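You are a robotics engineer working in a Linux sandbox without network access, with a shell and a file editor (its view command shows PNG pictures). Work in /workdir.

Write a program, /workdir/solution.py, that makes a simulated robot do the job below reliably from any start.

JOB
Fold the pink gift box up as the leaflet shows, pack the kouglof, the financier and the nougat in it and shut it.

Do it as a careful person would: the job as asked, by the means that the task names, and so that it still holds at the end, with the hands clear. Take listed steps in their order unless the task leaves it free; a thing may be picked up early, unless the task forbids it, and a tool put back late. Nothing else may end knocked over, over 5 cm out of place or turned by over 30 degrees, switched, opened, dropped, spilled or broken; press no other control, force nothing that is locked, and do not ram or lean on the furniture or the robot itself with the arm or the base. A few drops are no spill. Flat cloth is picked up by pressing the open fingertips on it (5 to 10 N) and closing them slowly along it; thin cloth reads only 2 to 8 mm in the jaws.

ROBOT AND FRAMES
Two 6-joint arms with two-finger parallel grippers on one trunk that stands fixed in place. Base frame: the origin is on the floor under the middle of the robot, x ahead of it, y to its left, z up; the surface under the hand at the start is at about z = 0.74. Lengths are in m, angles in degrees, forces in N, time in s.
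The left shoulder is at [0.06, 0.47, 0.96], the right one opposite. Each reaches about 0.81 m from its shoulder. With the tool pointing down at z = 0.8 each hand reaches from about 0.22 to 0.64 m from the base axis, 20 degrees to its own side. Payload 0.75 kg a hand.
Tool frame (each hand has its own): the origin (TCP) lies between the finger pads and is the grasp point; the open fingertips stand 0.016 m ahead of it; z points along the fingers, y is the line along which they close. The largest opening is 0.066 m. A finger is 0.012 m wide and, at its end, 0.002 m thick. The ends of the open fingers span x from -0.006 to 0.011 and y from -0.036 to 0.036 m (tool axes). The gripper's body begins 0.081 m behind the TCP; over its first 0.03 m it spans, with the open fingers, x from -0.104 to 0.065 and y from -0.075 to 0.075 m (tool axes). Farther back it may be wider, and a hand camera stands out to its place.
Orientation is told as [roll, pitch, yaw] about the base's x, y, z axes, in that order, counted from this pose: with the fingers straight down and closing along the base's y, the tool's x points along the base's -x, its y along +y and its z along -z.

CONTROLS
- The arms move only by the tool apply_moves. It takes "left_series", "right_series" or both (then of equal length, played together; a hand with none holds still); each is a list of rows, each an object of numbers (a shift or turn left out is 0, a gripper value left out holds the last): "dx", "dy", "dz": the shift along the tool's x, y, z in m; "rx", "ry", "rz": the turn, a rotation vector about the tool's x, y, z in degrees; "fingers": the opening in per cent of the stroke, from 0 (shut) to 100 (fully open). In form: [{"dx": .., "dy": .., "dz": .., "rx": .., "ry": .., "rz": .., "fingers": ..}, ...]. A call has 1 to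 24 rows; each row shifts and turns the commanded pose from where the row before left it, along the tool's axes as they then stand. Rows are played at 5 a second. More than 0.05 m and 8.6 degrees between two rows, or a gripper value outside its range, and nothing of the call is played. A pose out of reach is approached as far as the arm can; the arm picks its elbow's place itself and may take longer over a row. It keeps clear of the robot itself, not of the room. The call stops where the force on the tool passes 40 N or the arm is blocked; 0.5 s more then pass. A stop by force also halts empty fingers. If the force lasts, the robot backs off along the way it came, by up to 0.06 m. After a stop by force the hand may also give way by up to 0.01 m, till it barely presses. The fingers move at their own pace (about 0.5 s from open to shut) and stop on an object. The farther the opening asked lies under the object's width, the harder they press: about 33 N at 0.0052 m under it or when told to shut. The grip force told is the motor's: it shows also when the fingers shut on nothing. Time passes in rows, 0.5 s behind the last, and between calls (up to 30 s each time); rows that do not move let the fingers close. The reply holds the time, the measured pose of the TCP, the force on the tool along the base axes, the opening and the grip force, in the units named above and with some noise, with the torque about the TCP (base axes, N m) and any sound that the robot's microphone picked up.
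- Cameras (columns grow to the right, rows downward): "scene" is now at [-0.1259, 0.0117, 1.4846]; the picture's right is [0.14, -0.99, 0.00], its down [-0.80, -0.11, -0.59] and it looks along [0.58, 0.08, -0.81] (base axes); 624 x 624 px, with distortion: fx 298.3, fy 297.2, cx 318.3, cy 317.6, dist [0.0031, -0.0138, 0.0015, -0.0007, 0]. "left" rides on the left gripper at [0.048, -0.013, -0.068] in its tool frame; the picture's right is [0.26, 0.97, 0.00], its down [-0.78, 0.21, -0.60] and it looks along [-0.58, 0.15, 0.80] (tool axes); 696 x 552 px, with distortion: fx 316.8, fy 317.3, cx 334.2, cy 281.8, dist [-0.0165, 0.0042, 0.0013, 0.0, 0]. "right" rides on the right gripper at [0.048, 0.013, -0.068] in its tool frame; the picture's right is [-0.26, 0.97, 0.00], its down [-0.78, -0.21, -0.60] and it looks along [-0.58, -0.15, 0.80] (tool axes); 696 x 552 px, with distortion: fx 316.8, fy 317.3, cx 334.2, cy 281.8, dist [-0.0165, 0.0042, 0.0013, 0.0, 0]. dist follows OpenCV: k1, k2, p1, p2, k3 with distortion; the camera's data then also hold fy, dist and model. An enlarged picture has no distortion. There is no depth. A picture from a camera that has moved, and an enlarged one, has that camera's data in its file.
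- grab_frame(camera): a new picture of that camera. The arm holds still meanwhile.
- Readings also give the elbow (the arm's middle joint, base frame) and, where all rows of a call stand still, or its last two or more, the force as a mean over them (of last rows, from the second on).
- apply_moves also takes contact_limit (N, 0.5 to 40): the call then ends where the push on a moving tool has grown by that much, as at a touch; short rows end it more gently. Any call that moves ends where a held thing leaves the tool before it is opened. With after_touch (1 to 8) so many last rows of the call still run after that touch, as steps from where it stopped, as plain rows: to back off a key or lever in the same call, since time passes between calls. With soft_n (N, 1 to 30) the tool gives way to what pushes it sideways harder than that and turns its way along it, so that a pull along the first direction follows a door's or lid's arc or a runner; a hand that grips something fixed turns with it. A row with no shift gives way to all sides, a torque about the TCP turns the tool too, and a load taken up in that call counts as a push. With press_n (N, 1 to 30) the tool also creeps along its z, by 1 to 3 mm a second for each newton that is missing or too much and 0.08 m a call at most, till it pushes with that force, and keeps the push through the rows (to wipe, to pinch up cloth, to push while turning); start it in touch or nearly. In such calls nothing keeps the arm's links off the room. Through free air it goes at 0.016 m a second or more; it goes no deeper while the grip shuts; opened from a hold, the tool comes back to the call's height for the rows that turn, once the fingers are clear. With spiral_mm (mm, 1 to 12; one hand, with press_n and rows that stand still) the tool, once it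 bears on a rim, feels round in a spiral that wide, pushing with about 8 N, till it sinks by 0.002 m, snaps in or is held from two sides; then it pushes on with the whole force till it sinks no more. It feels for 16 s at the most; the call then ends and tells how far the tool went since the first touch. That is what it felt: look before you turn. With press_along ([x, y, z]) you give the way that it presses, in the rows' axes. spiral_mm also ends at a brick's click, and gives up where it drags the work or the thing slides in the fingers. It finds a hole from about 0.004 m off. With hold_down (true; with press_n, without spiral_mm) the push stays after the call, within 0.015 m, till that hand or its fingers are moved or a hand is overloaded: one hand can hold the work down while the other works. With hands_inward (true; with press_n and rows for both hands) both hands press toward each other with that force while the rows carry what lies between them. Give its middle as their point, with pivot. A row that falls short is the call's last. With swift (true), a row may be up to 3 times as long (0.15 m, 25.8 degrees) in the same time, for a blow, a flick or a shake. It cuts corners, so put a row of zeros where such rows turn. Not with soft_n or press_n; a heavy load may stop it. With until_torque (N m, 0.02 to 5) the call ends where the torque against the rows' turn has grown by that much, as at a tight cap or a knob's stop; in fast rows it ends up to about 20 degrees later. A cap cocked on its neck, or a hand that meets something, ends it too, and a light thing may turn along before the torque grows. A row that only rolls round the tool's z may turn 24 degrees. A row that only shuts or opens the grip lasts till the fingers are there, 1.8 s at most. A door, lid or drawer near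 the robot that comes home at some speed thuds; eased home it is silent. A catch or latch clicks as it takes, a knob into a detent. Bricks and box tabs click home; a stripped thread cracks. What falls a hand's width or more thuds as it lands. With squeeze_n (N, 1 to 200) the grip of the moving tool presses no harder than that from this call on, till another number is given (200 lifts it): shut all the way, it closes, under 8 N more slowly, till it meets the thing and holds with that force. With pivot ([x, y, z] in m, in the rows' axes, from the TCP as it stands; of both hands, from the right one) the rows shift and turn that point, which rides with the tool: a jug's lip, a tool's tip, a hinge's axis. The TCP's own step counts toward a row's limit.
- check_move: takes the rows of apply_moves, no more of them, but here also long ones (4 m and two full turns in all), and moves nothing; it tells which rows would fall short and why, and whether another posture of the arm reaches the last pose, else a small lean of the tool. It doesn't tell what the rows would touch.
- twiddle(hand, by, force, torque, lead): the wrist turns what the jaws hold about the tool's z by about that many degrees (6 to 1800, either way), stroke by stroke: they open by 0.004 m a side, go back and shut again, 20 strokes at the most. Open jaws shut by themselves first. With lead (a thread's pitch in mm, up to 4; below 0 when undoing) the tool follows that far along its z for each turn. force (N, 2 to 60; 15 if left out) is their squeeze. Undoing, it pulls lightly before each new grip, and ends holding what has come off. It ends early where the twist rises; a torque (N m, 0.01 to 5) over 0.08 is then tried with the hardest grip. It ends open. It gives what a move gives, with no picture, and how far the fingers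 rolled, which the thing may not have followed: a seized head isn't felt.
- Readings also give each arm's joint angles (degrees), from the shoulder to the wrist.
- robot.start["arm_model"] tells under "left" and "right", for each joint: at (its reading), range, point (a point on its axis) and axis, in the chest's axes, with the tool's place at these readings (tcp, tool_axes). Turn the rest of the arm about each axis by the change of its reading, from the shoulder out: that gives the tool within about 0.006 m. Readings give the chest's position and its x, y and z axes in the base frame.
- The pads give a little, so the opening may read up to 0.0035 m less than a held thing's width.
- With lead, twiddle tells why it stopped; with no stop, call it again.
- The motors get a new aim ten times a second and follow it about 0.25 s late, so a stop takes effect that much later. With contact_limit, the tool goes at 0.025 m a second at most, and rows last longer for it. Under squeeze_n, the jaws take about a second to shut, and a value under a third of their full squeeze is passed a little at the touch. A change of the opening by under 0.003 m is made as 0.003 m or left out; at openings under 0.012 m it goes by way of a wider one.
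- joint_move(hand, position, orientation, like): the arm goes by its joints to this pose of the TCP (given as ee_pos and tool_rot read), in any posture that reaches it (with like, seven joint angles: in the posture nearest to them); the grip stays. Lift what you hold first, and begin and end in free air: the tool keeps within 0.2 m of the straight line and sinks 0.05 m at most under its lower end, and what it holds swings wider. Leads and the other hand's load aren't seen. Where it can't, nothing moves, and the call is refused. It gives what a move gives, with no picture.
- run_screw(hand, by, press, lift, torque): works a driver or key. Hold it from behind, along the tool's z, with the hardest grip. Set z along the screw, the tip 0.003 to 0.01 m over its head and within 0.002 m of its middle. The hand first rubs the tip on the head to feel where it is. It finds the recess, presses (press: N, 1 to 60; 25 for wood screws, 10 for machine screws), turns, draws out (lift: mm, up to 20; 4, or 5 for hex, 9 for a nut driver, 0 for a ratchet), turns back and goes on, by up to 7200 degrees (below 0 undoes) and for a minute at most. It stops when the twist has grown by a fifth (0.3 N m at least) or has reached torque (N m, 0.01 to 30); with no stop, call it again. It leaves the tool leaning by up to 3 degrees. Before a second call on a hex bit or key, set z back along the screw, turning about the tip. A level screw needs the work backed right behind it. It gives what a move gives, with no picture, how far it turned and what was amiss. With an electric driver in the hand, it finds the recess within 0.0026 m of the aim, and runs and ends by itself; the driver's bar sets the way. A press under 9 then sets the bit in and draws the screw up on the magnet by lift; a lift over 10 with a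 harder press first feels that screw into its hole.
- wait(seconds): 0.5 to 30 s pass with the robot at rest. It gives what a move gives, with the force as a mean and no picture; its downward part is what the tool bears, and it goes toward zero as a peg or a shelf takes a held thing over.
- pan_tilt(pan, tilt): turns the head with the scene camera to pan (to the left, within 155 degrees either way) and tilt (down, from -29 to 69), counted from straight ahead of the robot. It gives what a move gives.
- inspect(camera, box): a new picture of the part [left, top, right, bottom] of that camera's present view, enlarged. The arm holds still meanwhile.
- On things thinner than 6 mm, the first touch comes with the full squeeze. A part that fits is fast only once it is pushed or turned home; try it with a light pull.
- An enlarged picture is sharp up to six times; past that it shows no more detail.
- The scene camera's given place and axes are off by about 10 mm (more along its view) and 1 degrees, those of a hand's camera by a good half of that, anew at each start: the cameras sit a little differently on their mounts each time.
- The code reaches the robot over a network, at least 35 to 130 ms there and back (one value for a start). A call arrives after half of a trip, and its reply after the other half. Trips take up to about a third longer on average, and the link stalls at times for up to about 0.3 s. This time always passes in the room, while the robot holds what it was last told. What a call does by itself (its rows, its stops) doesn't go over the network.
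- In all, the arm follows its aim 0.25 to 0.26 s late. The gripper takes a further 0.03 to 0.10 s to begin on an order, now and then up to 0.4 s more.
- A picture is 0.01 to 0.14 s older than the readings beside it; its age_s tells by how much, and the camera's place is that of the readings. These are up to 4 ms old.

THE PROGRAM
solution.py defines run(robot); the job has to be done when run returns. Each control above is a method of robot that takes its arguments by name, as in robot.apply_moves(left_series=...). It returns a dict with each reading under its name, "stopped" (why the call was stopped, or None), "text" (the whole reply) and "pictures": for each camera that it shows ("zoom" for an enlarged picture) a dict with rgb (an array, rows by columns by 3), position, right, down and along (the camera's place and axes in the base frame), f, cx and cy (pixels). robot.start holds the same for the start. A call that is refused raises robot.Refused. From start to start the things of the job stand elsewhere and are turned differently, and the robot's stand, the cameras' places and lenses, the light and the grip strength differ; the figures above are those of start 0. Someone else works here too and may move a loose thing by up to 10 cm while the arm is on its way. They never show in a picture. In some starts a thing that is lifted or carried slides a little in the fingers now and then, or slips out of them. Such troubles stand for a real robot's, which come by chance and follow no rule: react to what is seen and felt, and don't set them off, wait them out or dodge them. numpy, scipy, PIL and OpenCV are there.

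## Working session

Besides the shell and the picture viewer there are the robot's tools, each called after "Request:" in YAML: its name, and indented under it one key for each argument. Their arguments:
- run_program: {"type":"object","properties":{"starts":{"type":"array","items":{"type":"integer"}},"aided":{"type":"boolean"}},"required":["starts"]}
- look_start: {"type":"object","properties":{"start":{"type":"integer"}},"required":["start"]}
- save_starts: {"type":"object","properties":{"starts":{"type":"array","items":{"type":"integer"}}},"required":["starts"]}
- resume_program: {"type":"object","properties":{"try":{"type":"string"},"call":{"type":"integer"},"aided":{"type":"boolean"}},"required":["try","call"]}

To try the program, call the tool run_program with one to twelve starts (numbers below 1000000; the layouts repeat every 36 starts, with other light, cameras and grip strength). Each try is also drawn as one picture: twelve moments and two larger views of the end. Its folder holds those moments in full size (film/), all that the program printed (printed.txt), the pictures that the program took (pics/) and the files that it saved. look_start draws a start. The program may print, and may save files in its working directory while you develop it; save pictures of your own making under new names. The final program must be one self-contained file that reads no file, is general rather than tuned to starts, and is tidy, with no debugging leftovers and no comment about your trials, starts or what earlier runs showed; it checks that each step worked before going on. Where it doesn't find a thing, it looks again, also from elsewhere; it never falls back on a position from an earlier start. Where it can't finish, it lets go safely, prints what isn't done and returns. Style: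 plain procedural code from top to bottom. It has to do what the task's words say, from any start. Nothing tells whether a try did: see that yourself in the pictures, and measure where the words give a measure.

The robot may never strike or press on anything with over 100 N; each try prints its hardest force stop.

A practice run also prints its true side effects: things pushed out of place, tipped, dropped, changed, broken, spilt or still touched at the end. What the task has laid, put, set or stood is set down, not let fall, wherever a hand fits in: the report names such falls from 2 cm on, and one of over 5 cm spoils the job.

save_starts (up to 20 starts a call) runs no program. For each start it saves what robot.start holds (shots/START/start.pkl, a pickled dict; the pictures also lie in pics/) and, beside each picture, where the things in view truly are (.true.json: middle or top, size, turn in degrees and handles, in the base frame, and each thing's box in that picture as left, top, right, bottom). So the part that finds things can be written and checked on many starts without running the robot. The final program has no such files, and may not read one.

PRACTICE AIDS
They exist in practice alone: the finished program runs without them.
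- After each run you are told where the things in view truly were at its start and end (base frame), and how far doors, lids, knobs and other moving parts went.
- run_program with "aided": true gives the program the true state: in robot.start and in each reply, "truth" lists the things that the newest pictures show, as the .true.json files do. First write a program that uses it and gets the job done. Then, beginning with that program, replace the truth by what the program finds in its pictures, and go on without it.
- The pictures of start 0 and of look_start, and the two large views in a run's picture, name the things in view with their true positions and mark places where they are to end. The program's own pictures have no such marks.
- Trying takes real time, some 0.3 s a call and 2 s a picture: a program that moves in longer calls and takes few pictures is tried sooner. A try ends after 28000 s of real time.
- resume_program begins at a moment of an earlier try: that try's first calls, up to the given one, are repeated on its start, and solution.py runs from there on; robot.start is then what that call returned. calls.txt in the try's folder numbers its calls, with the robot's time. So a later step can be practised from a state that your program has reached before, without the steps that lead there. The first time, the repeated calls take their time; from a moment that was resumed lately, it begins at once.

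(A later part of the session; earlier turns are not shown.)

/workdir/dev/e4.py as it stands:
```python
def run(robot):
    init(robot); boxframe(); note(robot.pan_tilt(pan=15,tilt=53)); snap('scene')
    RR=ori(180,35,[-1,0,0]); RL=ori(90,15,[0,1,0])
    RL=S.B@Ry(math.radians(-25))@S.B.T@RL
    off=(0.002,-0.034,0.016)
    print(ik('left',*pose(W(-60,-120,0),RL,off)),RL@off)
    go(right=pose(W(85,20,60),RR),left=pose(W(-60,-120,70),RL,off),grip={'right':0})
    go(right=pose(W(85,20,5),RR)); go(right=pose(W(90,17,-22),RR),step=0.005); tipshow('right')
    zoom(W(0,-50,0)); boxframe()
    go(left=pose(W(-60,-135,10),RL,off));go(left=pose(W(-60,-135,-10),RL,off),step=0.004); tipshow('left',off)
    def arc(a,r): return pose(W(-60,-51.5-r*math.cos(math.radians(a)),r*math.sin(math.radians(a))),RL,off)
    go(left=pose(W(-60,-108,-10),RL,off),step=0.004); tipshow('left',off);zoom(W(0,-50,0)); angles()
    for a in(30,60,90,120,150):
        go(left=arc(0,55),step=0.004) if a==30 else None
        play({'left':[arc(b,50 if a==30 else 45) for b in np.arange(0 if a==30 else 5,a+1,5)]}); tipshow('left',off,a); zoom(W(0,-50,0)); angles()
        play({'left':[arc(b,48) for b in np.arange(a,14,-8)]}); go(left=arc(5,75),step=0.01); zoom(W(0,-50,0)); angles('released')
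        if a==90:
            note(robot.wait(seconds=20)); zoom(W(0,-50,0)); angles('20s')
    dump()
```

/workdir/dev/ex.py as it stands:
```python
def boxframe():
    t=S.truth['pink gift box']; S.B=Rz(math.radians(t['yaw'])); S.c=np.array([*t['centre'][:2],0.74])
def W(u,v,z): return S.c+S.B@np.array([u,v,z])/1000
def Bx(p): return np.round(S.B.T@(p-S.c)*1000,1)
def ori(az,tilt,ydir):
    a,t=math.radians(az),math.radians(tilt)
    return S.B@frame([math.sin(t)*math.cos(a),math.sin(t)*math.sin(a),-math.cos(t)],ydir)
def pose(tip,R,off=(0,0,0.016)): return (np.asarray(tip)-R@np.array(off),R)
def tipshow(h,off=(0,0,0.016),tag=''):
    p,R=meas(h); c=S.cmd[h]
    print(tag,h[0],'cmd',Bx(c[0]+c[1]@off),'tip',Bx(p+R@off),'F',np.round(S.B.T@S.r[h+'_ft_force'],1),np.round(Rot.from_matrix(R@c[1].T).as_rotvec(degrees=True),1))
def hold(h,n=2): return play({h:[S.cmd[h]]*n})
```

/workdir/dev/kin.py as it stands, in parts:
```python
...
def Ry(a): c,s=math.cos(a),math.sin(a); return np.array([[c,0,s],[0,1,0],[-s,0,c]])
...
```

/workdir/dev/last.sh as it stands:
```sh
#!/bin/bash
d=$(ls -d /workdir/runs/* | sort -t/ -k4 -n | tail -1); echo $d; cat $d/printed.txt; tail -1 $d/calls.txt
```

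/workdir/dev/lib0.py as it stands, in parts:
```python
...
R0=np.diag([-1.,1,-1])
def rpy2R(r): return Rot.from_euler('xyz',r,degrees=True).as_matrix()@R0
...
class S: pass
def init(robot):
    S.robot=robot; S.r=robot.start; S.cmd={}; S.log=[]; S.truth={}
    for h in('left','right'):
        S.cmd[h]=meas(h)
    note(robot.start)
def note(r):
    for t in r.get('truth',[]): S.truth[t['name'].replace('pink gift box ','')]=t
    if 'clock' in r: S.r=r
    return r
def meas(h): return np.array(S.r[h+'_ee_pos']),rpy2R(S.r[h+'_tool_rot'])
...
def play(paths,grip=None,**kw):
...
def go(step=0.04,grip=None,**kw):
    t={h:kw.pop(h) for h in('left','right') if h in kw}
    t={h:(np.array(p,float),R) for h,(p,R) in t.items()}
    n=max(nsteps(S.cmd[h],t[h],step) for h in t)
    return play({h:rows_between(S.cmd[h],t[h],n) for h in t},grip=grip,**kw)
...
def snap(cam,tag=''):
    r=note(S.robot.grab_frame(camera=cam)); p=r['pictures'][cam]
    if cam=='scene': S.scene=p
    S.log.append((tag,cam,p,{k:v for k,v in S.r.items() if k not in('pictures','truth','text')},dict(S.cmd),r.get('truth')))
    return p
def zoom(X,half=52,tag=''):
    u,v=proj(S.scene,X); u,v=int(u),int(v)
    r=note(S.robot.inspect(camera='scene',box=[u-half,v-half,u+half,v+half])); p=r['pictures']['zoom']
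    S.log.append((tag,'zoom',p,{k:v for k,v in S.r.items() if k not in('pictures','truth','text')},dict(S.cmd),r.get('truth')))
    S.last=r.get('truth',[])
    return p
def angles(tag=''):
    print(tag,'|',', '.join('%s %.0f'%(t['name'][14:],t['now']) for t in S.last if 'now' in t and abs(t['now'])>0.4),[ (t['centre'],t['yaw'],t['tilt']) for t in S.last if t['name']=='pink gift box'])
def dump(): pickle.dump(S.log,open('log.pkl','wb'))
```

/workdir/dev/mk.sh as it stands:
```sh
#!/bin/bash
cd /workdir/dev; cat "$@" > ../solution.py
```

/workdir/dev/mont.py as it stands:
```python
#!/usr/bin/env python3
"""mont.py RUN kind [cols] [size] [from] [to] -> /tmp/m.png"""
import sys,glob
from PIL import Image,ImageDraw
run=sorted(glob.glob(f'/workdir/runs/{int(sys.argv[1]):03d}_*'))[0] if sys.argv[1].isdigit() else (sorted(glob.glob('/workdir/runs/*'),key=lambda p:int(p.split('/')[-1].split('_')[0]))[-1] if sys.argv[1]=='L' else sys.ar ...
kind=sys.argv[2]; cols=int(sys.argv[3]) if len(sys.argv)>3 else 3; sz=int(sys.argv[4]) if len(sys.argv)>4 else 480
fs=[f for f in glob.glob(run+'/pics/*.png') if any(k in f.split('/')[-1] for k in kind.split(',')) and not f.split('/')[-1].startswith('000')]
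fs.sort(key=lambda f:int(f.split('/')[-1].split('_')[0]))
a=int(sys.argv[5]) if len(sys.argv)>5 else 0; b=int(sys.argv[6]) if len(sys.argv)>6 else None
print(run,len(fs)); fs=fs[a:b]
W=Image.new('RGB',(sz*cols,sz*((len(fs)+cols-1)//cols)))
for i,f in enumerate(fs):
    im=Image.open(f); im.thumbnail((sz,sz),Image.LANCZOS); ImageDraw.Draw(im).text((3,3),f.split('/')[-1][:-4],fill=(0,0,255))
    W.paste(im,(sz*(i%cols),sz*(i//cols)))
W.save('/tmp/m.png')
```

Request:
run_program:
  starts: [8]
  aided: true

```text
start 8: the program ran to its end; ended at 77 s after 39 calls; force stops 0; side effects: wj parcel is still touched; picture: runs/009_start8/film.png
truly, at the start (base frame, m): pink gift box middle [0.377, 0.146, 0.741], turned -91.0 degrees; kouglof middle [0.586, -0.151, 0.755], turned 110.0 degrees; pink gift box inside top [0.381, 0.146, 0.743], turned -91.0 degrees; financier middle [0.51, -0.178, 0.753], turned 110.0 degrees; nougat middle [0.435, -0.205, 0.754], turned 110.0 degrees; pink gift box front wall middle [0.297, 0.148, 0.741], turned to 0.0 degrees (shut 90.0, open 0.0); pink gift box right front ear middle [0.295, 0.021, 0.741], turned to -0.0 degrees (shut 90.0, open 0.0); pink gift box back wall middle [0.458, 0.145, 0.741], turned to -0.0 degrees (shut 90.0, open 0.0); pink gift box left front ear middle [0.3, 0.275, 0.741], turned to -0.0 degrees (shut 90.0, open 0.0); pink gift box right outer wall middle [0.374, 0.009, 0.741], turned to -0.0 degrees (shut 90.0, open 0.0); pink gift box right inner wall middle [0.373, -0.055, 0.741], turned to 0.0 degrees (shut 90.0, open 0.0); pink gift box left outer wall middle [0.38, 0.284, 0.741], turned to -0.0 degrees (shut 90.0, open 0.0); pink gift box right wall top middle [0.374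, -0.023, 0.741], turned to -0.0 degrees (shut 90.0, open 0.0); pink gift box right back ear middle [0.454, 0.018, 0.741], turned to 0.0 degrees (shut 90.0, open 0.0); pink gift box left wall top middle [0.38, 0.316, 0.741], turned to -0.0 degrees (shut 90.0, open 0.0); pink gift box left back ear middle [0.458, 0.272, 0.741], turned to 0.0 degrees (shut 90.0, open 0.0)
truly, at the end (base frame, m): pink gift box middle [0.38, 0.152, 0.741], turned -91.0 degrees; kouglof middle [0.586, -0.151, 0.755], turned 110.0 degrees; pink gift box inside top [0.384, 0.152, 0.743], turned -91.0 degrees; nougat middle [0.435, -0.205, 0.754], turned 110.0 degrees; pink gift box right outer wall middle [0.378, 0.014, 0.742], turned to 0.0 degrees (shut 90.0, open 0.0); pink gift box right back ear middle [0.457, 0.023, 0.742], turned to 0.0 degrees (shut 90.0, open 0.0); pink gift box left front ear middle [0.304, 0.281, 0.742], turned to 0.0 degrees (shut 90.0, open 0.0); pink gift box right wall top middle [0.377, -0.018, 0.742], turned to -0.0 degrees (shut 90.0, open 0.0); pink gift box front wall middle [0.3, 0.153, 0.742], turned to 0.0 degrees (shut 90.0, open 0.0); pink gift box right front ear middle [0.299, 0.026, 0.742], turned to 0.0 degrees (shut 90.0, open 0.0); pink gift box back wall middle [0.461, 0.15, 0.741], turned to 0.0 degrees (shut 90.0, open 0.0); pink gift box right inner wall middle [0.376, -0.05, 0.742], turned to -0.0 degrees (shut 90.0, open 0.0); pink gift box left outer wall middle [0.383, 0.289, 0.742], turned to 0.0 degrees (shut 90.0, open 0.0); pink gift box right lid wing middle [0.538, 0.03, 0.742], turned to 0.0 degrees (shut 90.0, open 0.0); pink gift box left wall top middle [0.384, 0.321, 0.742], turned to -0.0 degrees (shut 90.0, open 0.0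); pink gift box lid middle [0.54, 0.148, 0.741], turned to -0.0 degrees (shut 90.0, open 0.0)
truly, parts that move: pink gift box front wall turns from 90 (shut) to 0 (open) degrees: 0 at the start, 0 to 0 on the way, 0 at the end; pink gift box right front ear turns from 90 (shut) to 0 (open) degrees: -0 at the start, -0 to -0 on the way, 0 at the end; pink gift box back wall turns from 90 (shut) to 0 (open) degrees: -0 at the start, -0 to -0 on the way, 0 at the end; pink gift box left front ear turns from 90 (shut) to 0 (open) degrees: -0 at the start, -0 to -0 on the way, 0 at the end; pink gift box right outer wall turns from 90 (shut) to 0 (open) degrees: -0 at the start, -0 to -0 on the way, 0 at the end; pink gift box right inner wall turns from 90 (shut) to 0 (open) degrees: 0 at the start, 0 to 0 on the way, -0 at the end; pink gift box left outer wall turns from 90 (shut) to 0 (open) degrees: -0 at the start, -0 to -0 on the way, 0 at the end; pink gift box right wall top turns from 90 (shut) to 0 (open) degrees: -0 at the start, -0 to -0 on the way, -0 at the end
[ 44.16343176  19.21063314 143.15457581 146.27780988  12.5573976
 171.33057182] [-0.02884326 -0.00793567 -0.02282742]
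 r cmd [ 90.  17. -22.] tip [79.1 21.2  0.3] F [ 3.6 -2.1 14.2] [ 1.6 -0.7  0.2]
 l cmd [ -60. -135.  -10.] tip [ -57.7 -132.1   16.5] F [-1.7 -0.8  1.7] [-0.1  0.6 -0.3]
 l cmd [ -60. -108.  -10.] tip [ -56.9 -107.2   15.9] F [-1.5 -2.3  0.9] [ 0.   0.5 -0.8]
 |  [([0.38, 0.151, 0.741], -91.0, 0)]
30 l cmd [-60.  -94.8  25. ] tip [-59.3 -95.7  44.1] F [ 0.7 -0.7 -1.7] [ 0.6  1.4 -0.7]
 |  [([0.38, 0.151, 0.741], -91.0, 0)]
released |  [([0.38, 0.151, 0.741], -91.0, 0)]
60 l cmd [-60. -74.  39.] tip [-58.6 -75.8  57.6] F [-0.6 -1.3 -1.7] [ 0.5  1.4 -0.9]
 |  [([0.38, 0.151, 0.741], -91.0, 0)]
released |  [([0.38, 0.151, 0.741], -91.0, 0)]
90 l cmd [-60.  -51.5  45. ] tip [-57.6 -51.6  69.2] F [-1.1 -2.6  0.7] [ 0.   0.8 -0.8]
 |  [([0.38, 0.151, 0.741], -91.0, 0)]
released |  [([0.38, 0.151, 0.741], -91.0, 0)]
20s |  [([0.38, 0.152, 0.741], -91.0, 0)]
120 l cmd [-60. -29.  39.] tip [-56.9 -30.1  63.1] F [-0.9 -2.6  1.5] [ 0.   1.  -0.6]
 |  [([0.38, 0.152, 0.741], -91.0, 0)]
released |  [([0.38, 0.152, 0.741], -91.0, 0)]
150 l cmd [-60.  -12.5  22.5] tip [-56.1 -14.9  47.2] F [-0.1 -2.9  0.2] [-0.1  1.2 -0.8]
 |  [([0.38, 0.152, 0.741], -91.0, 0)]
released |  [([0.38, 0.152, 0.741], -91.0, 0)]
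```

```bash
cd /workdir/dev; ./mont.py L zoom,left 4 360
```

```text
/workdir/runs/009_start8 13
```

View /tmp/m.png

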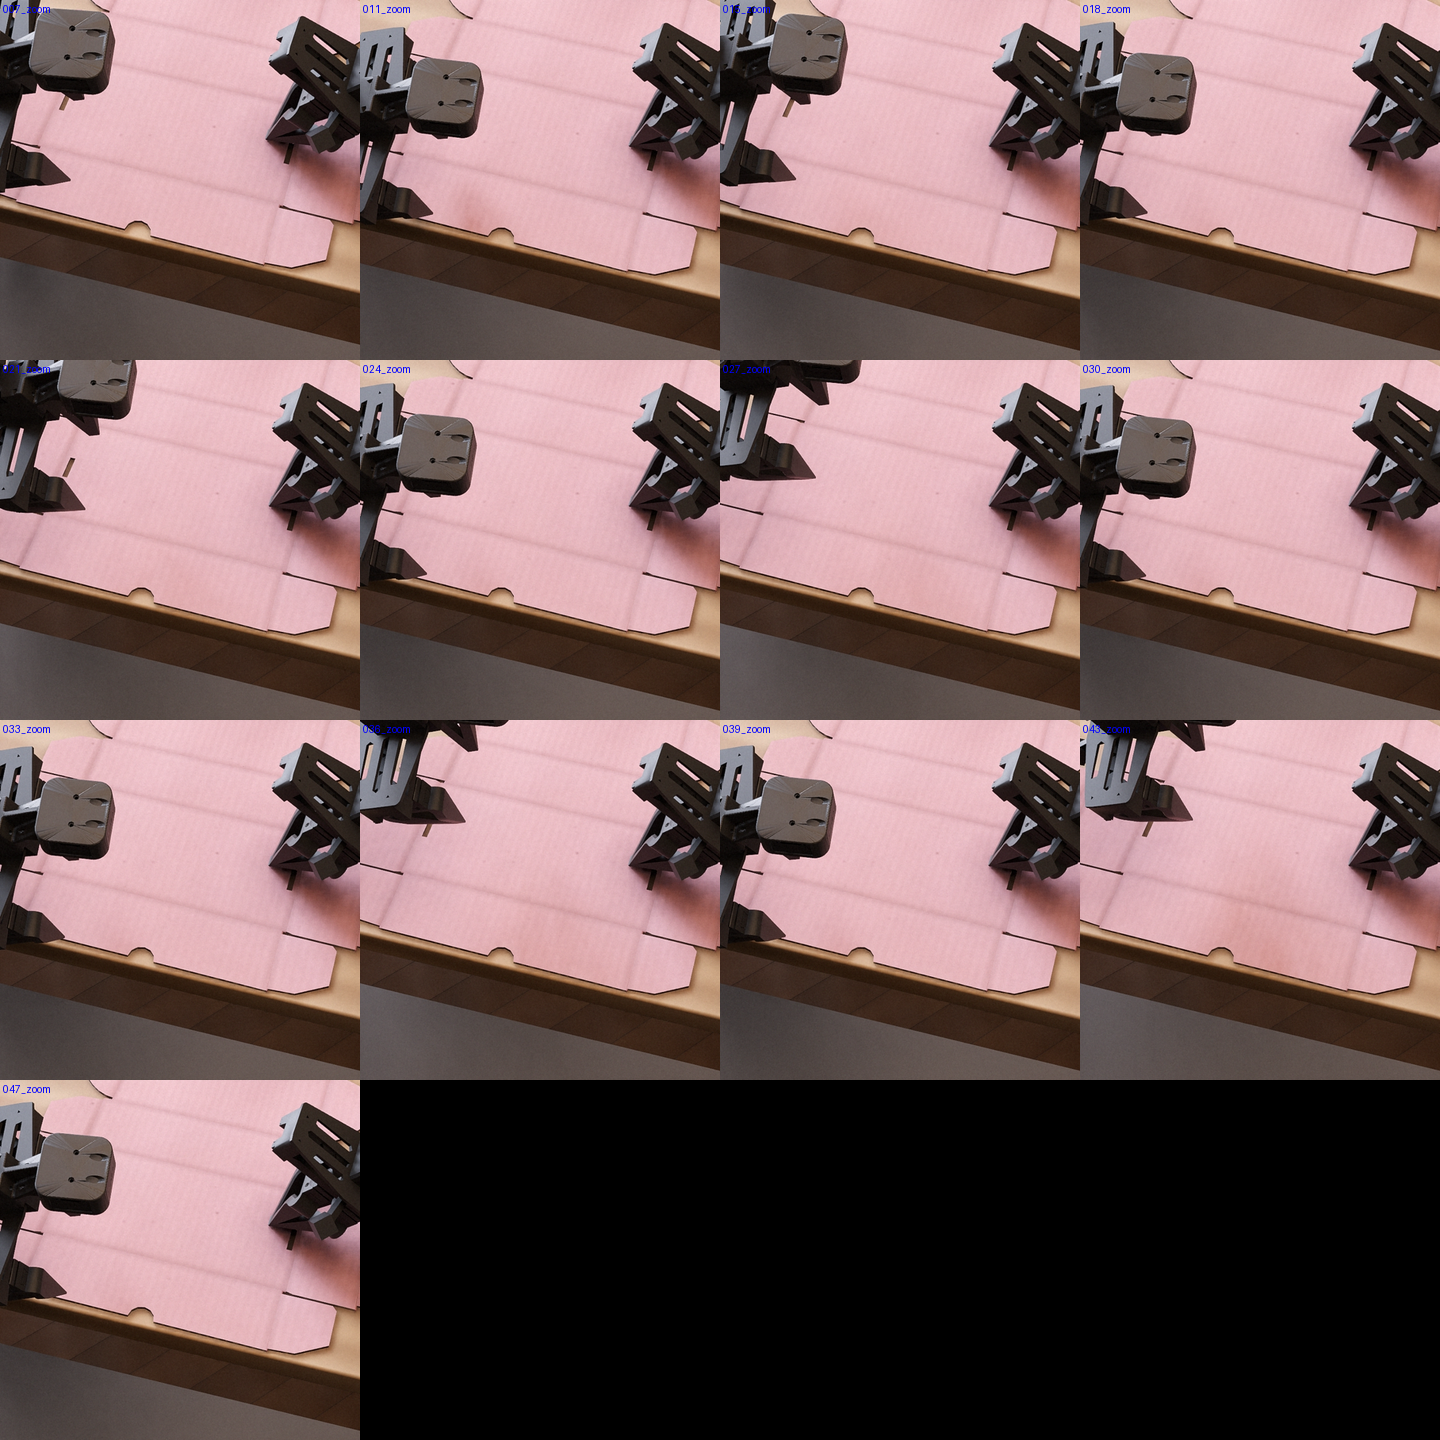

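```bash
cd /workdir/dev; cat >> ex.py <<'E'
def chk(h,*poses):
    c=S.cmd[h]; rows=[]
    for q in poses:
        d=c[1].T@(q[0]-c[0]); w=Rot.from_matrix(c[1].T@q[1]).as_rotvec(degrees=True)
        rows.append(dict(zip(('dx','dy','dz','rx','ry','rz'),map(float,[*d,*w])))); c=q
    return S.robot.check_move(**{h+'_series':rows})
E
cat > e5.py <<'E'
def run(robot):
    init(robot); boxframe()
    import os
    RL=ori(90,15,[0,1,0])
    RL=S.B@Ry(math.radians(-25))@S.B.T@RL
    off=(0.002,-0.034,0.016)
    r=chk('left',pose(W(-60,-120,70),RL,off),pose(W(-60,-135,-10),RL,off)); print({k:v for k,v in r.items() if k!='truth'})
    go(right=([0.28,-0.35,1.0],R0))
    for name,R in(('R0',R0),('y90',rpy2R([0,0,-90])),('y-90',rpy2R([0,0,90])),('y180',rpy2R([0,0,-170]))):
      for z in(0.756,0.80):
        r=chk('left',([0.36,0.15,0.95],R),([0.36,0.15,z],R),*[([x,0.15,z],R) for x in np.arange(0.30,0.12,-0.02)]); print(name,z,r['text'])
E
./mk.sh lib0.py kin.py ex.py e5.py
```

```text
(no output)
```

Request:
run_program:
  starts: [8]
  aided: true

```text
start 8: the program crashed; ended at 2 s after 2 calls; force stops 0; side effects: none; picture: runs/010_start8/film.png
truly, at the start (base frame, m): pink gift box middle [0.377, 0.146, 0.741], turned -91.0 degrees; kouglof middle [0.586, -0.151, 0.755], turned 110.0 degrees; pink gift box inside top [0.381, 0.146, 0.743], turned -91.0 degrees; financier middle [0.51, -0.178, 0.753], turned 110.0 degrees; nougat middle [0.435, -0.205, 0.754], turned 110.0 degrees; pink gift box front wall middle [0.297, 0.148, 0.741], turned to 0.0 degrees (shut 90.0, open 0.0); pink gift box right front ear middle [0.295, 0.021, 0.741], turned to -0.0 degrees (shut 90.0, open 0.0); pink gift box back wall middle [0.458, 0.145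, 0.741], turned to -0.0 degrees (shut 90.0, open 0.0); pink gift box left front ear middle [0.3, 0.275, 0.741], turned to -0.0 degrees (shut 90.0, open 0.0); pink gift box right outer wall middle [0.374, 0.009, 0.741], turned to -0.0 degrees (shut 90.0, open 0.0); pink gift box right inner wall middle [0.373, -0.055, 0.741], turned to 0.0 degrees (shut 90.0, open 0.0); pink gift box left outer wall middle [0.38, 0.284, 0.741], turned to -0.0 degrees (shut 90.0, open 0.0); pink gift box right wall top middle [0.374, -0.023, 0.741], turned to -0.0 degrees (shut 90.0, open 0.0); pink gift box right back ear middle [0.454, 0.018, 0.741], turned to 0.0 degrees (shut 90.0, open 0.0); pink gift box left wall top middle [0.38, 0.316, 0.741], turned to -0.0 degrees (shut 90.0, open 0.0); pink gift box left back ear middle [0.458, 0.272, 0.741], turned to 0.0 degrees (shut 90.0, open 0.0)
truly, at the end (base frame, m): pink gift box middle [0.377, 0.146, 0.741], turned -91.0 degrees; kouglof middle [0.586, -0.151, 0.755], turned 110.0 degrees; pink gift box inside top [0.381, 0.146, 0.743], turned -91.0 degrees; financier middle [0.51, -0.178, 0.753], turned 110.0 degrees; nougat middle [0.435, -0.205, 0.754], turned 110.0 degrees; pink gift box front wall middle [0.297, 0.148, 0.741], turned to 0.0 degrees (shut 90.0, open 0.0); pink gift box right front ear middle [0.295, 0.021, 0.741], turned to -0.0 degrees (shut 90.0, open 0.0); pink gift box back wall middle [0.458, 0.145, 0.741], turned to -0.0 degrees (shut 90.0, open 0.0); pink gift box left front ear middle [0.3, 0.275, 0.741], turned to -0.0 degrees (shut 90.0, open 0.0); pink gift box right outer wall middle [0.374, 0.009, 0.741], turned to -0.0 degrees (shut 90.0, open 0.0); pink gift box left outer wall middle [0.38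, 0.284, 0.741], turned to -0.0 degrees (shut 90.0, open 0.0); twine spool middle [0.465, -0.39, 0.757], turned 180.0 degrees; pink gift box right wall top middle [0.374, -0.023, 0.741], turned to -0.0 degrees (shut 90.0, open 0.0); pink gift box right back ear middle [0.454, 0.018, 0.741], turned to 0.0 degrees (shut 90.0, open 0.0); pink gift box left wall top middle [0.38, 0.316, 0.741], turned to -0.0 degrees (shut 90.0, open 0.0); pink gift box left back ear middle [0.458, 0.272, 0.741], turned to 0.0 degrees (shut 90.0, open 0.0)
truly, parts that move: pink gift box front wall turns from 90 (shut) to 0 (open) degrees: 0 at the start, 0 to 0 on the way, 0 at the end; pink gift box right front ear turns from 90 (shut) to 0 (open) degrees: -0 at the start, -0 to -0 on the way, -0 at the end; pink gift box back wall turns from 90 (shut) to 0 (open) degrees: -0 at the start, -0 to -0 on the way, -0 at the end; pink gift box left front ear turns from 90 (shut) to 0 (open) degrees: -0 at the start, -0 to -0 on the way, -0 at the end; pink gift box right outer wall turns from 90 (shut) to 0 (open) degrees: -0 at the start, -0 to -0 on the way, -0 at the end; pink gift box right inner wall turns from 90 (shut) to 0 (open) degrees: 0 at the start, 0 to 0 on the way, 0 at the end; pink gift box left outer wall turns from 90 (shut) to 0 (open) degrees: -0 at the start, -0 to -0 on the way, -0 at the end; pink gift box right wall top turns from 90 (shut) to 0 (open) degrees: -0 at the start, -0 to -0 on the way, -0 at the end
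{'stopped': None, 'text': 'left hand would fall short: row 2 (row 2: joint 6 at its end (1 is at the shoulder); short by 0.029 m and 0.0 degrees; another posture of the arm reaches the last pose)', 'left hand would fall short': 'row 2 (row 2: joint 6 at its end (1 is at the shoulder); short by 0.029 m and 0.0 degrees; another posture of the arm reaches the last pose)', 'pictures': {}}
Traceback (most recent call last):
  File "solution.py", line 129, in run
    r=chk('left',([0.36,0.15,0.95],R),([0.36,0.15,z],R),*[([x,0.15,z],R) for x in np.arange(0.30,0.12,-0.02)]); print(name,z,r['text'])
  File "solution.py", line 116, in chk
    d=c[1].T@(q[0]-c[0]); w=Rot.from_matrix(c[1].T@q[1]).as_rotvec(degrees=True)
              ~~~~^~~~~
TypeError: unsupported operand type(s) for -: 'list' and 'list'
```

```bash
cd /workdir/dev; ./last.sh | head -c 2500
```

```text
/workdir/runs/010_start8
{'stopped': None, 'text': 'left hand would fall short: row 2 (row 2: joint 6 at its end (1 is at the shoulder); short by 0.029 m and 0.0 degrees; another posture of the arm reaches the last pose)', 'left hand would fall short': 'row 2 (row 2: joint 6 at its end (1 is at the shoulder); short by 0.029 m and 0.0 degrees; another posture of the arm reaches the last pose)', 'pictures': {}}
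Traceback (most recent call last):
  File "solution.py", line 129, in run
    r=chk('left',([0.36,0.15,0.95],R),([0.36,0.15,z],R),*[([x,0.15,z],R) for x in np.arange(0.30,0.12,-0.02)]); print(name,z,r['text'])
  File "solution.py", line 116, in chk
    d=c[1].T@(q[0]-c[0]); w=Rot.from_matrix(c[1].T@q[1]).as_rotvec(degrees=True)
              ~~~~^~~~~
TypeError: unsupported operand type(s) for -: 'list' and 'list'
2 1.9 s apply_moves
```

```bash
cd /workdir/dev; sed -i 's/d=c\[1\].T@(q\[0\]-c\[0\]); w=Rot.from_matrix(c\[1\].T@q\[1\]).as_rotvec(degrees=True)$/d=c[1].T@(np.array(q[0])-c[0]); w=Rot.from_matrix(c[1].T@q[1]).as_rotvec(degrees=True)/' ex.py
cat > e5.py <<'E'
import re
def run(robot):
    init(robot); boxframe()
    go(right=([0.28,-0.35,1.0],R0))
    for name,R in(('R0',R0),('y-90',rpy2R([0,0,-90])),('y90',rpy2R([0,0,90])),('y-170',rpy2R([0,0,-170])),('lean+15',rpy2R([0,-15,0])),('lean+15 y-90',Ry(-.26)@rpy2R([0,0,-90])),('lean-15',rpy2R([0,15,0]))):
      o=[]
      for z in(0.756,0.80,0.83,0.86,0.88):
        r=chk('left',([0.36,0.15,0.95],R),([0.36,0.15,z],R),([0.06,0.15,z],R)); t=r['text']
        m=re.findall(r'short by ([\d.]+)',t); o.append((z,round(0.06+float(m[-1]),3) if m else None,len(m)))
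      print(name,o,t[:130])
E
./mk.sh lib0.py kin.py ex.py e5.py
```

```text
(no output)
```

Request:
run_program:
  starts: [8]
  aided: true

```text
start 8: the program ran to its end; ended at 5 s after 36 calls; force stops 0; side effects: none; picture: runs/011_start8/film.png
truly, at the start (base frame, m): pink gift box middle [0.377, 0.146, 0.741], turned -91.0 degrees; kouglof middle [0.586, -0.151, 0.755], turned 110.0 degrees; pink gift box inside top [0.381, 0.146, 0.743], turned -91.0 degrees; financier middle [0.51, -0.178, 0.753], turned 110.0 degrees; nougat middle [0.435, -0.205, 0.754], turned 110.0 degrees; pink gift box front wall middle [0.297, 0.148, 0.741], turned to 0.0 degrees (shut 90.0, open 0.0); pink gift box right front ear middle [0.295, 0.021, 0.741], turned to -0.0 degrees (shut 90.0, open 0.0); pink gift box back wall middle [0.458, 0.145, 0.741], turned to -0.0 degrees (shut 90.0, open 0.0); pink gift box left front ear middle [0.3, 0.275, 0.741], turned to -0.0 degrees (shut 90.0, open 0.0); pink gift box right outer wall middle [0.374, 0.009, 0.741], turned to -0.0 degrees (shut 90.0, open 0.0); pink gift box right inner wall middle [0.373, -0.055, 0.741], turned to 0.0 degrees (shut 90.0, open 0.0); pink gift box left outer wall middle [0.38, 0.284, 0.741], turned to -0.0 degrees (shut 90.0, open 0.0); pink gift box right wall top middle [0.374, -0.023, 0.741], turned to -0.0 degrees (shut 90.0, open 0.0); pink gift box right back ear middle [0.454, 0.018, 0.741], turned to 0.0 degrees (shut 90.0, open 0.0); pink gift box left wall top middle [0.38, 0.316, 0.741], turned to -0.0 degrees (shut 90.0, open 0.0); pink gift box left back ear middle [0.458, 0.272, 0.741], turned to 0.0 degrees (shut 90.0, open 0.0)
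truly, at the end (base frame, m): pink gift box middle [0.377, 0.146, 0.741], turned -91.0 degrees; kouglof middle [0.586, -0.151, 0.755], turned 110.0 degrees; pink gift box inside top [0.381, 0.146, 0.743], turned -91.0 degrees; financier middle [0.51, -0.178, 0.753], turned 110.0 degrees; nougat middle [0.435, -0.205, 0.754], turned 110.0 degrees; pink gift box front wall middle [0.297, 0.148, 0.741], turned to 0.0 degrees (shut 90.0, open 0.0); pink gift box right front ear middle [0.295, 0.021, 0.741], turned to -0.0 degrees (shut 90.0, open 0.0); pink gift box back wall middle [0.458, 0.145, 0.741], turned to -0.0 degrees (shut 90.0, open 0.0); pink gift box left front ear middle [0.3, 0.275, 0.741], turned to -0.0 degrees (shut 90.0, open 0.0); pink gift box right outer wall middle [0.374, 0.009, 0.741], turned to -0.0 degrees (shut 90.0, open 0.0); pink gift box left outer wall middle [0.38, 0.284, 0.741], turned to -0.0 degrees (shut 90.0, open 0.0); twine spool middle [0.465, -0.39, 0.757], turned 180.0 degrees; pink gift box right wall top middle [0.374, -0.023, 0.741], turned to -0.0 degrees (shut 90.0, open 0.0); pink gift box right back ear middle [0.454, 0.018, 0.741], turned to 0.0 degrees (shut 90.0, open 0.0); pink gift box left wall top middle [0.38, 0.316, 0.741], turned to -0.0 degrees (shut 90.0, open 0.0); pink gift box left back ear middle [0.458, 0.272, 0.741], turned to 0.0 degrees (shut 90.0, open 0.0)
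truly, parts that move: pink gift box front wall turns from 90 (shut) to 0 (open) degrees: 0 at the start, 0 to 0 on the way, 0 at the end; pink gift box right front ear turns from 90 (shut) to 0 (open) degrees: -0 at the start, -0 to -0 on the way, -0 at the end; pink gift box back wall turns from 90 (shut) to 0 (open) degrees: -0 at the start, -0 to -0 on the way, -0 at the end; pink gift box left front ear turns from 90 (shut) to 0 (open) degrees: -0 at the start, -0 to -0 on the way, -0 at the end; pink gift box right outer wall turns from 90 (shut) to 0 (open) degrees: -0 at the start, -0 to -0 on the way, -0 at the end; pink gift box right inner wall turns from 90 (shut) to 0 (open) degrees: 0 at the start, 0 to 0 on the way, 0 at the end; pink gift box left outer wall turns from 90 (shut) to 0 (open) degrees: -0 at the start, -0 to -0 on the way, -0 at the end; pink gift box right wall top turns from 90 (shut) to 0 (open) degrees: -0 at the start, -0 to -0 on the way, -0 at the end
R0 [(0.756, 0.233, 1), (0.8, 0.193, 1), (0.83, 0.186, 1), (0.86, None, 0), (0.88, None, 0)] every row is in reach
y-90 [(0.756, 0.244, 1), (0.8, 0.23, 1), (0.83, 0.216, 1), (0.86, None, 0), (0.88, None, 0)] every row is in reach
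y90 [(0.756, 0.248, 1), (0.8, 0.23, 1), (0.83, 0.216, 1), (0.86, 0.082, 1), (0.88, 0.082, 1)] left hand would fall short: row 3 (row 3: joint 6 at its end (1 is at the shoulder); short by 0.022 m and 1.0 degrees; no clear po
y-170 [(0.756, 0.21, 1), (0.8, 0.202, 1), (0.83, 0.188, 1), (0.86, None, 0), (0.88, None, 0)] every row is in reach
lean+15 [(0.756, 0.26, 1), (0.8, 0.203, 1), (0.83, 0.187, 1), (0.86, None, 0), (0.88, None, 0)] every row is in reach
lean+15 y-90 [(0.756, 0.273, 1), (0.8, 0.244, 1), (0.83, 0.223, 1), (0.86, None, 0), (0.88, None, 0)] every row is in reach
lean-15 [(0.756, 0.188, 1), (0.8, 0.187, 1), (0.83, 0.188, 1), (0.86, None, 0), (0.88, None, 0)] every row is in reach
```

```bash
cd /workdir/dev; sed -i '/Ry(math.radians(-25))/d' e4.py; sed -i "s/go(left=pose(W(-60,-108,-10),RL,off),step=0.004)/go(left=pose(W(-60,-128,-1),RL,off));go(left=pose(W(-60,-100,-1),RL,off),step=0.004)/; s/^        go(left=arc(0,55),step=0.004) if a==30 else None//; s/arc(b,50 if a==30 else 45)/arc(b,47 if a==30 else 45)/" e4.py; ./mk.sh lib0.py kin.py ex.py e4.py
```

```text
(no output)
```

Request:
run_program:
  starts: [8]
  aided: true

```text
start 8: the program ran to its end; ended at 76 s after 39 calls; force stops 0; side effects: wj parcel is still touched; picture: runs/012_start8/film.png
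truly, at the start (base frame, m): pink gift box middle [0.377, 0.146, 0.741], turned -91.0 degrees; kouglof middle [0.586, -0.151, 0.755], turned 110.0 degrees; pink gift box inside top [0.381, 0.146, 0.743], turned -91.0 degrees; financier middle [0.51, -0.178, 0.753], turned 110.0 degrees; nougat middle [0.435, -0.205, 0.754], turned 110.0 degrees; pink gift box front wall middle [0.297, 0.148, 0.741], turned to 0.0 degrees (shut 90.0, open 0.0); pink gift box right front ear middle [0.295, 0.021, 0.741], turned to -0.0 degrees (shut 90.0, open 0.0); pink gift box back wall middle [0.458, 0.145, 0.741], turned to -0.0 degrees (shut 90.0, open 0.0); pink gift box left front ear middle [0.3, 0.275, 0.741], turned to -0.0 degrees (shut 90.0, open 0.0); pink gift box right outer wall middle [0.374, 0.009, 0.741], turned to -0.0 degrees (shut 90.0, open 0.0); pink gift box right inner wall middle [0.373, -0.055, 0.741], turned to 0.0 degrees (shut 90.0, open 0.0); pink gift box left outer wall middle [0.38, 0.284, 0.741], turned to -0.0 degrees (shut 90.0, open 0.0); pink gift box right wall top middle [0.374, -0.023, 0.741], turned to -0.0 degrees (shut 90.0, open 0.0); pink gift box right back ear middle [0.454, 0.018, 0.741], turned to 0.0 degrees (shut 90.0, open 0.0); pink gift box left wall top middle [0.38, 0.316, 0.741], turned to -0.0 degrees (shut 90.0, open 0.0); pink gift box left back ear middle [0.458, 0.272, 0.741], turned to 0.0 degrees (shut 90.0, open 0.0)
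truly, at the end (base frame, m): pink gift box middle [0.383, 0.152, 0.741], turned -92.0 degrees; kouglof middle [0.586, -0.151, 0.755], turned 110.0 degrees; pink gift box inside top [0.387, 0.152, 0.743], turned -92.0 degrees; nougat middle [0.435, -0.205, 0.754], turned 110.0 degrees; pink gift box right outer wall middle [0.377, 0.015, 0.742], turned to 0.0 degrees (shut 90.0, open 0.0); pink gift box front wall middle [0.303, 0.156, 0.742], turned to 0.0 degrees (shut 90.0, open 0.0); pink gift box right back ear middle [0.457, 0.022, 0.742], turned to 0.0 degrees (shut 90.0, open 0.0); pink gift box right wall top middle [0.376, -0.017, 0.742], turned to -0.0 degrees (shut 90.0, open 0.0); pink gift box left front ear middle [0.309, 0.283, 0.742], turned to 0.0 degrees (shut 90.0, open 0.0); pink gift box right front ear middle [0.299, 0.028, 0.742], turned to 0.0 degrees (shut 90.0, open 0.0); pink gift box back wall middle [0.464, 0.149, 0.741], turned to 0.0 degrees (shut 90.0, open 0.0); pink gift box right inner wall middle [0.374, -0.049, 0.742], turned to -0.0 degrees (shut 90.0, open 0.0); pink gift box left outer wall middle [0.389, 0.29, 0.741], turned to -0.0 degrees (shut 90.0, open 0.0); pink gift box right lid wing middle [0.538, 0.028, 0.742], turned to 0.0 degrees (shut 90.0, open 0.0); pink gift box left wall top middle [0.39, 0.322, 0.741], turned to 0.0 degrees (shut 90.0, open 0.0); pink gift box lid middle [0.542, 0.146, 0.741], turned to -0.0 degrees (shut 90.0, open 0.0)
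truly, parts that move: pink gift box front wall turns from 90 (shut) to 0 (open) degrees: 0 at the start, 0 to 0 on the way, 0 at the end; pink gift box right front ear turns from 90 (shut) to 0 (open) degrees: -0 at the start, -0 to -0 on the way, 0 at the end; pink gift box back wall turns from 90 (shut) to 0 (open) degrees: -0 at the start, -0 to -0 on the way, 0 at the end; pink gift box left front ear turns from 90 (shut) to 0 (open) degrees: -0 at the start, -0 to -0 on the way, 0 at the end; pink gift box right outer wall turns from 90 (shut) to 0 (open) degrees: -0 at the start, -0 to -0 on the way, 0 at the end; pink gift box right inner wall turns from 90 (shut) to 0 (open) degrees: 0 at the start, 0 to 0 on the way, -0 at the end; pink gift box left outer wall turns from 90 (shut) to 0 (open) degrees: -0 at the start, -0 to -0 on the way, -0 at the end; pink gift box right wall top turns from 90 (shut) to 0 (open) degrees: -0 at the start, -0 to -0 on the way, -0 at the end
[ 56.40447261  21.59347235 128.37092383 -30.88048425  24.52625223
  -6.98038072] [-0.0286611   0.00250059 -0.02425466]
 r cmd [ 90.  17. -22.] tip [79.6 20.9  0.3] F [ 4.8 -3.1 15.1] [ 1.8 -0.7  0. ]
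 l cmd [ -60. -135.  -10.] tip [ -56.8 -130.1   -5.2] F [-0.9  0.6  1.6] [-0.5 -0.7  0.3]
 l cmd [ -60. -100.   -1.] tip [ -57.6 -103.1    1.3] F [-1.6 -3.   1.4] [-0.2 -0.2 -0.2]
 |  [([0.382, 0.152, 0.741], -92.0, 0)]
30 l cmd [-60.  -92.2  23.5] tip [-60.7 -96.2  19.6] F [ 0.  -0.6 -2.6] [0.5 0.3 0. ]
 |  [([0.383, 0.152, 0.741], -92.0, 0)]
released |  [([0.383, 0.152, 0.741], -92.0, 0)]
60 l cmd [-60. -74.  39.] tip [-61.6 -76.9  34.9] F [-0.6 -0.2 -1.8] [0.5 0.4 0. ]
 |  [([0.383, 0.152, 0.741], -92.0, 0)]
released |  [([0.383, 0.152, 0.741], -92.0, 0)]
90 l cmd [-60.  -51.5  45. ] tip [-58.9 -53.7  46.7] F [-1.8 -2.1  0.5] [-0.2 -0.2  0. ]
 |  [([0.383, 0.152, 0.741], -92.0, 0)]
released |  [([0.383, 0.152, 0.741], -92.0, 0)]
20s |  [([0.383, 0.152, 0.741], -92.0, 0)]
120 l cmd [-60. -29.  39.] tip [-59.  -31.5  41.5] F [-1.3 -1.5  2.1] [-0.2 -0.1  0.1]
 |  [([0.383, 0.152, 0.741], -92.0, 0)]
released |  [([0.383, 0.152, 0.741], -92.0, 0)]
150 l cmd [-60.  -12.5  22.5] tip [-58.6 -16.1  25.4] F [-1.8 -2.   1.6] [-0.3  0.1  0.2]
 |  [([0.383, 0.152, 0.741], -92.0, 0)]
released |  [([0.383, 0.152, 0.741], -92.0, 0)]
```

```bash
cd /workdir/dev; cat > e4.py <<'E'
def run(robot):
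    init(robot); boxframe(); note(robot.pan_tilt(pan=15,tilt=53)); snap('scene')
    RR=ori(180,35,[-1,0,0]); RL=ori(90,15,[0,1,0])
    off=(0.002,-0.034,0.016)
    go(right=pose(W(85,20,60),RR),left=pose(W(-60,-90,70),RL,off),grip={'right':0})
    go(right=pose(W(60,30,5),RR)); go(right=pose(W(62,28,-12),RR),step=0.005); tipshow('right')
    go(right=pose(W(92,58,-12),RR),step=0.005); tipshow('right')
    go(right=pose(W(85,58,30),RR)); zoom(W(0,-50,0)); angles(); boxframe()
    go(right=pose(W(85,20,5),RR)); go(right=pose(W(90,17,-22),RR),step=0.005); tipshow('right')
    zoom(W(0,-50,0)); angles(); boxframe()
    go(left=pose(W(-60,-122,15),RL,off)); tipshow('left',off)
    r=go(left=pose(W(-60,-122,-15),RL,off),step=0.003,contact_limit=3); tipshow('left',off); print(r['text'][:0],[k for k in r if 'left' not in k and 'right' not in k])
    S.cmd['left']=meas('left'); hold('left'); tipshow('left',off,'hold')
    p,R=S.cmd['left']; go(left=(p+[0,0,0.015],R)); tipshow('left',off,'up');go(left=(p+[0,0,0.004],R)); tipshow('left',off,'dn');go(left=(p+[0,0,0.00],R)); tipshow('left',off,'dn')
    z0=Bx(p+R@off)[2]; RL=R
    def arc(a,r): return pose(W(-60,-51.5-r*math.cos(math.radians(a)),z0-1+r*math.sin(math.radians(a))),RL,off)
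    go(left=arc(0,42),step=0.004); tipshow('left',off);zoom(W(0,-50,0)); angles()
    for a in(30,60,90,120,150):
        play({'left':[arc(b,45) for b in np.arange(0 if a==30 else 5,a+1,5)]}); tipshow('left',off,a); zoom(W(0,-50,0)); angles()
        play({'left':[arc(b,48) for b in np.arange(a,24,-8)]+[arc(20,75),arc(5,70)]}); zoom(W(0,-50,0)); angles('released')
        if a==90:
            note(robot.wait(seconds=20)); zoom(W(0,-50,0)); angles('20s')
    dump()
E
./mk.sh lib0.py kin.py ex.py e4.py
```

```text
(no output)
```

Request:
run_program:
  starts: [8]
  aided: true

```text
start 8: the program ran to its end; ended at 79 s after 42 calls; force stops 0; side effects: wj parcel is still touched; picture: runs/013_start8/film.png
truly, at the start (base frame, m): pink gift box middle [0.377, 0.146, 0.741], turned -91.0 degrees; kouglof middle [0.586, -0.151, 0.755], turned 110.0 degrees; pink gift box inside top [0.381, 0.146, 0.743], turned -91.0 degrees; financier middle [0.51, -0.178, 0.753], turned 110.0 degrees; nougat middle [0.435, -0.205, 0.754], turned 110.0 degrees; pink gift box front wall middle [0.297, 0.148, 0.741], turned to 0.0 degrees (shut 90.0, open 0.0); pink gift box right front ear middle [0.295, 0.021, 0.741], turned to -0.0 degrees (shut 90.0, open 0.0); pink gift box back wall middle [0.458, 0.145, 0.741], turned to -0.0 degrees (shut 90.0, open 0.0); pink gift box left front ear middle [0.3, 0.275, 0.741], turned to -0.0 degrees (shut 90.0, open 0.0); pink gift box right outer wall middle [0.374, 0.009, 0.741], turned to -0.0 degrees (shut 90.0, open 0.0); pink gift box right inner wall middle [0.373, -0.055, 0.741], turned to 0.0 degrees (shut 90.0, open 0.0); pink gift box left outer wall middle [0.38, 0.284, 0.741], turned to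 -0.0 degrees (shut 90.0, open 0.0); pink gift box right wall top middle [0.374, -0.023, 0.741], turned to -0.0 degrees (shut 90.0, open 0.0); pink gift box right back ear middle [0.454, 0.018, 0.741], turned to 0.0 degrees (shut 90.0, open 0.0); pink gift box left wall top middle [0.38, 0.316, 0.741], turned to -0.0 degrees (shut 90.0, open 0.0); pink gift box left back ear middle [0.458, 0.272, 0.741], turned to 0.0 degrees (shut 90.0, open 0.0)
truly, at the end (base frame, m): pink gift box middle [0.393, 0.139, 0.741], turned -93.0 degrees; pink gift box inside top [0.397, 0.139, 0.743], turned -93.0 degrees; financier middle [0.51, -0.178, 0.753], turned 110.0 degrees; nougat middle [0.435, -0.205, 0.754], turned 110.0 degrees; pink gift box right outer wall middle [0.387, 0.002, 0.742], turned to 0.0 degrees (shut 90.0, open 0.0); pink gift box front wall middle [0.313, 0.143, 0.742], turned to 0.0 degrees (shut 90.0, open 0.0); pink gift box right back ear middle [0.467, 0.008, 0.742], turned to 0.0 degrees (shut 90.0, open 0.0); pink gift box right wall top middle [0.386, -0.031, 0.742], turned to -0.0 degrees (shut 90.0, open 0.0); pink gift box left front ear middle [0.32, 0.27, 0.742], turned to 0.0 degrees (shut 90.0, open 0.0); pink gift box back wall middle [0.474, 0.135, 0.741], turned to -0.0 degrees (shut 90.0, open 0.0); pink gift box right front ear middle [0.309, 0.015, 0.742], turned to 0.0 degrees (shut 90.0, open 0.0); pink gift box right inner wall middle [0.384, -0.062, 0.742], turned to -0.0 degrees (shut 90.0, open 0.0); pink gift box left outer wall middle [0.399, 0.276, 0.741], turned to -0.0 degrees (shut 90.0, open 0.0); pink gift box right lid wing middle [0.548, 0.014, 0.742], turned to 0.0 degrees (shut 90.0, open 0.0); pink gift box left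 wall top middle [0.401, 0.309, 0.741], turned to 0.0 degrees (shut 90.0, open 0.0); pink gift box lid middle [0.553, 0.132, 0.741], turned to 0.0 degrees (shut 90.0, open 0.0)
truly, parts that move: pink gift box front wall turns from 90 (shut) to 0 (open) degrees: 0 at the start, 0 to 0 on the way, 0 at the end; pink gift box right front ear turns from 90 (shut) to 0 (open) degrees: -0 at the start, -0 to -0 on the way, 0 at the end; pink gift box back wall turns from 90 (shut) to 0 (open) degrees: -0 at the start, -0 to -0 on the way, -0 at the end; pink gift box left front ear turns from 90 (shut) to 0 (open) degrees: -0 at the start, -0 to -0 on the way, 0 at the end; pink gift box right outer wall turns from 90 (shut) to 0 (open) degrees: -0 at the start, -0 to -0 on the way, 0 at the end; pink gift box right inner wall turns from 90 (shut) to 0 (open) degrees: 0 at the start, 0 to 0 on the way, -0 at the end; pink gift box left outer wall turns from 90 (shut) to 0 (open) degrees: -0 at the start, -0 to 0.1 on the way, -0 at the end; pink gift box right wall top turns from 90 (shut) to 0 (open) degrees: -0 at the start, -0 to -0 on the way, -0 at the end
 r cmd [ 62.  28. -12.] tip [60.  34.3 -0.4] F [ 5.6 -3.2  9.7] [ 0.7 -0.2 -0.5]
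 r cmd [ 92.  58. -12.] tip [70.3 42.2  0.2] F [-3.9 -0.4  8.1] [ 1.5 -0.2  1.5]
 |  [([0.389, 0.134, 0.742], -90.0, 0)]
 r cmd [ 90.  17. -22.] tip [82.5 27.6  0.5] F [ 3.4 -0.6 11.5] [ 1.8 -0.9 -0.7]
 |  [([0.389, 0.138, 0.741], -91.0, 0)]
 l cmd [ -60. -122.   15.] tip [ -57.1 -117.1   21.5] F [0.7 0.3 1.1] [-0.7 -0.6  0.3]
STOPPED stopped in row 9 (left hand): the force on the tool changed by as much as was asked; the commanded pose now lies on the row's line, as far along as the tool got
 l cmd [ -60. -122.  -15.] tip [ -57.4 -117.3   -0.3] F [-0.7 -1.9  4.5] [-0.5 -0.8  0.1]
 ['stopped', 'text', 'clock', 'chest position', 'chest axes', 'head pan, tilt', 'truth', 'pictures']
hold l cmd [ -57.4 -117.3   -0.3] tip [ -57.4 -117.3   -0.3] F [-0.2 -1.1  1. ] [0. 0. 0.]
up l cmd [ -57.4 -117.3   14.7] tip [ -58.6 -118.4   10.1] F [ 0.8  0.8 -2.3] [0.3 0.3 0.2]
dn l cmd [ -57.4 -117.3    3.7] tip [ -56.2 -116.2    6.2] F [-0.1  0.6  1.1] [-0.3 -0.2  0.1]
dn l cmd [ -57.4 -117.3   -0.3] tip [ -56.7 -116.7    2. ] F [-1.2  0.2  1.9] [-0.2 -0.1  0. ]
 l cmd [-60.  -93.5  -1.3] tip [ -58.  -107.1   -0.2] F [ -5.  -12.4  14.1] [ 0.4  0.5 -0.9]
 |  [([0.39, 0.138, 0.741], -91.0, 0)]
30 l cmd [-60.  -90.5  21.2] tip [-64.3 -96.3  14. ] F [-0.5 -0.6 -2.1] [ 0.7  0.8 -0. ]
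 |  [([0.393, 0.139, 0.742], -93.0, 0)]
released |  [([0.393, 0.139, 0.741], -93.0, 0)]
60 l cmd [-60.  -74.   37.7] tip [-64.2 -80.1  30.2] F [ 0.  -0.6 -2.3] [0.7 0.9 0.1]
 |  [([0.393, 0.139, 0.741], -93.0, 0)]
released |  [([0.393, 0.139, 0.741], -93.0, 0)]
90 l cmd [-60.  -51.5  43.7] tip [-61.2 -55.5  43.5] F [-1.9 -1.8  0.2] [-0.1  0.2 -0. ]
 |  [([0.393, 0.139, 0.741], -93.0, 0)]
released |  [([0.393, 0.139, 0.741], -93.0, 0)]
20s |  [([0.393, 0.139, 0.741], -93.0, 0)]
120 l cmd [-60.  -29.   37.7] tip [-62.3 -33.2  37.6] F [-2.1 -2.4  1.1] [0.  0.3 0.1]
 |  [([0.393, 0.139, 0.741], -93.0, 0)]
released |  [([0.393, 0.139, 0.741], -93.0, 0)]
150 l cmd [-60.  -12.5  21.2] tip [-61.9 -18.3  21.2] F [-1.8 -2.6  1.6] [-0.1  0.5  0.3]
 |  [([0.393, 0.139, 0.741], -93.0, 0)]
released |  [([0.393, 0.139, 0.741], -93.0, 0)]
```

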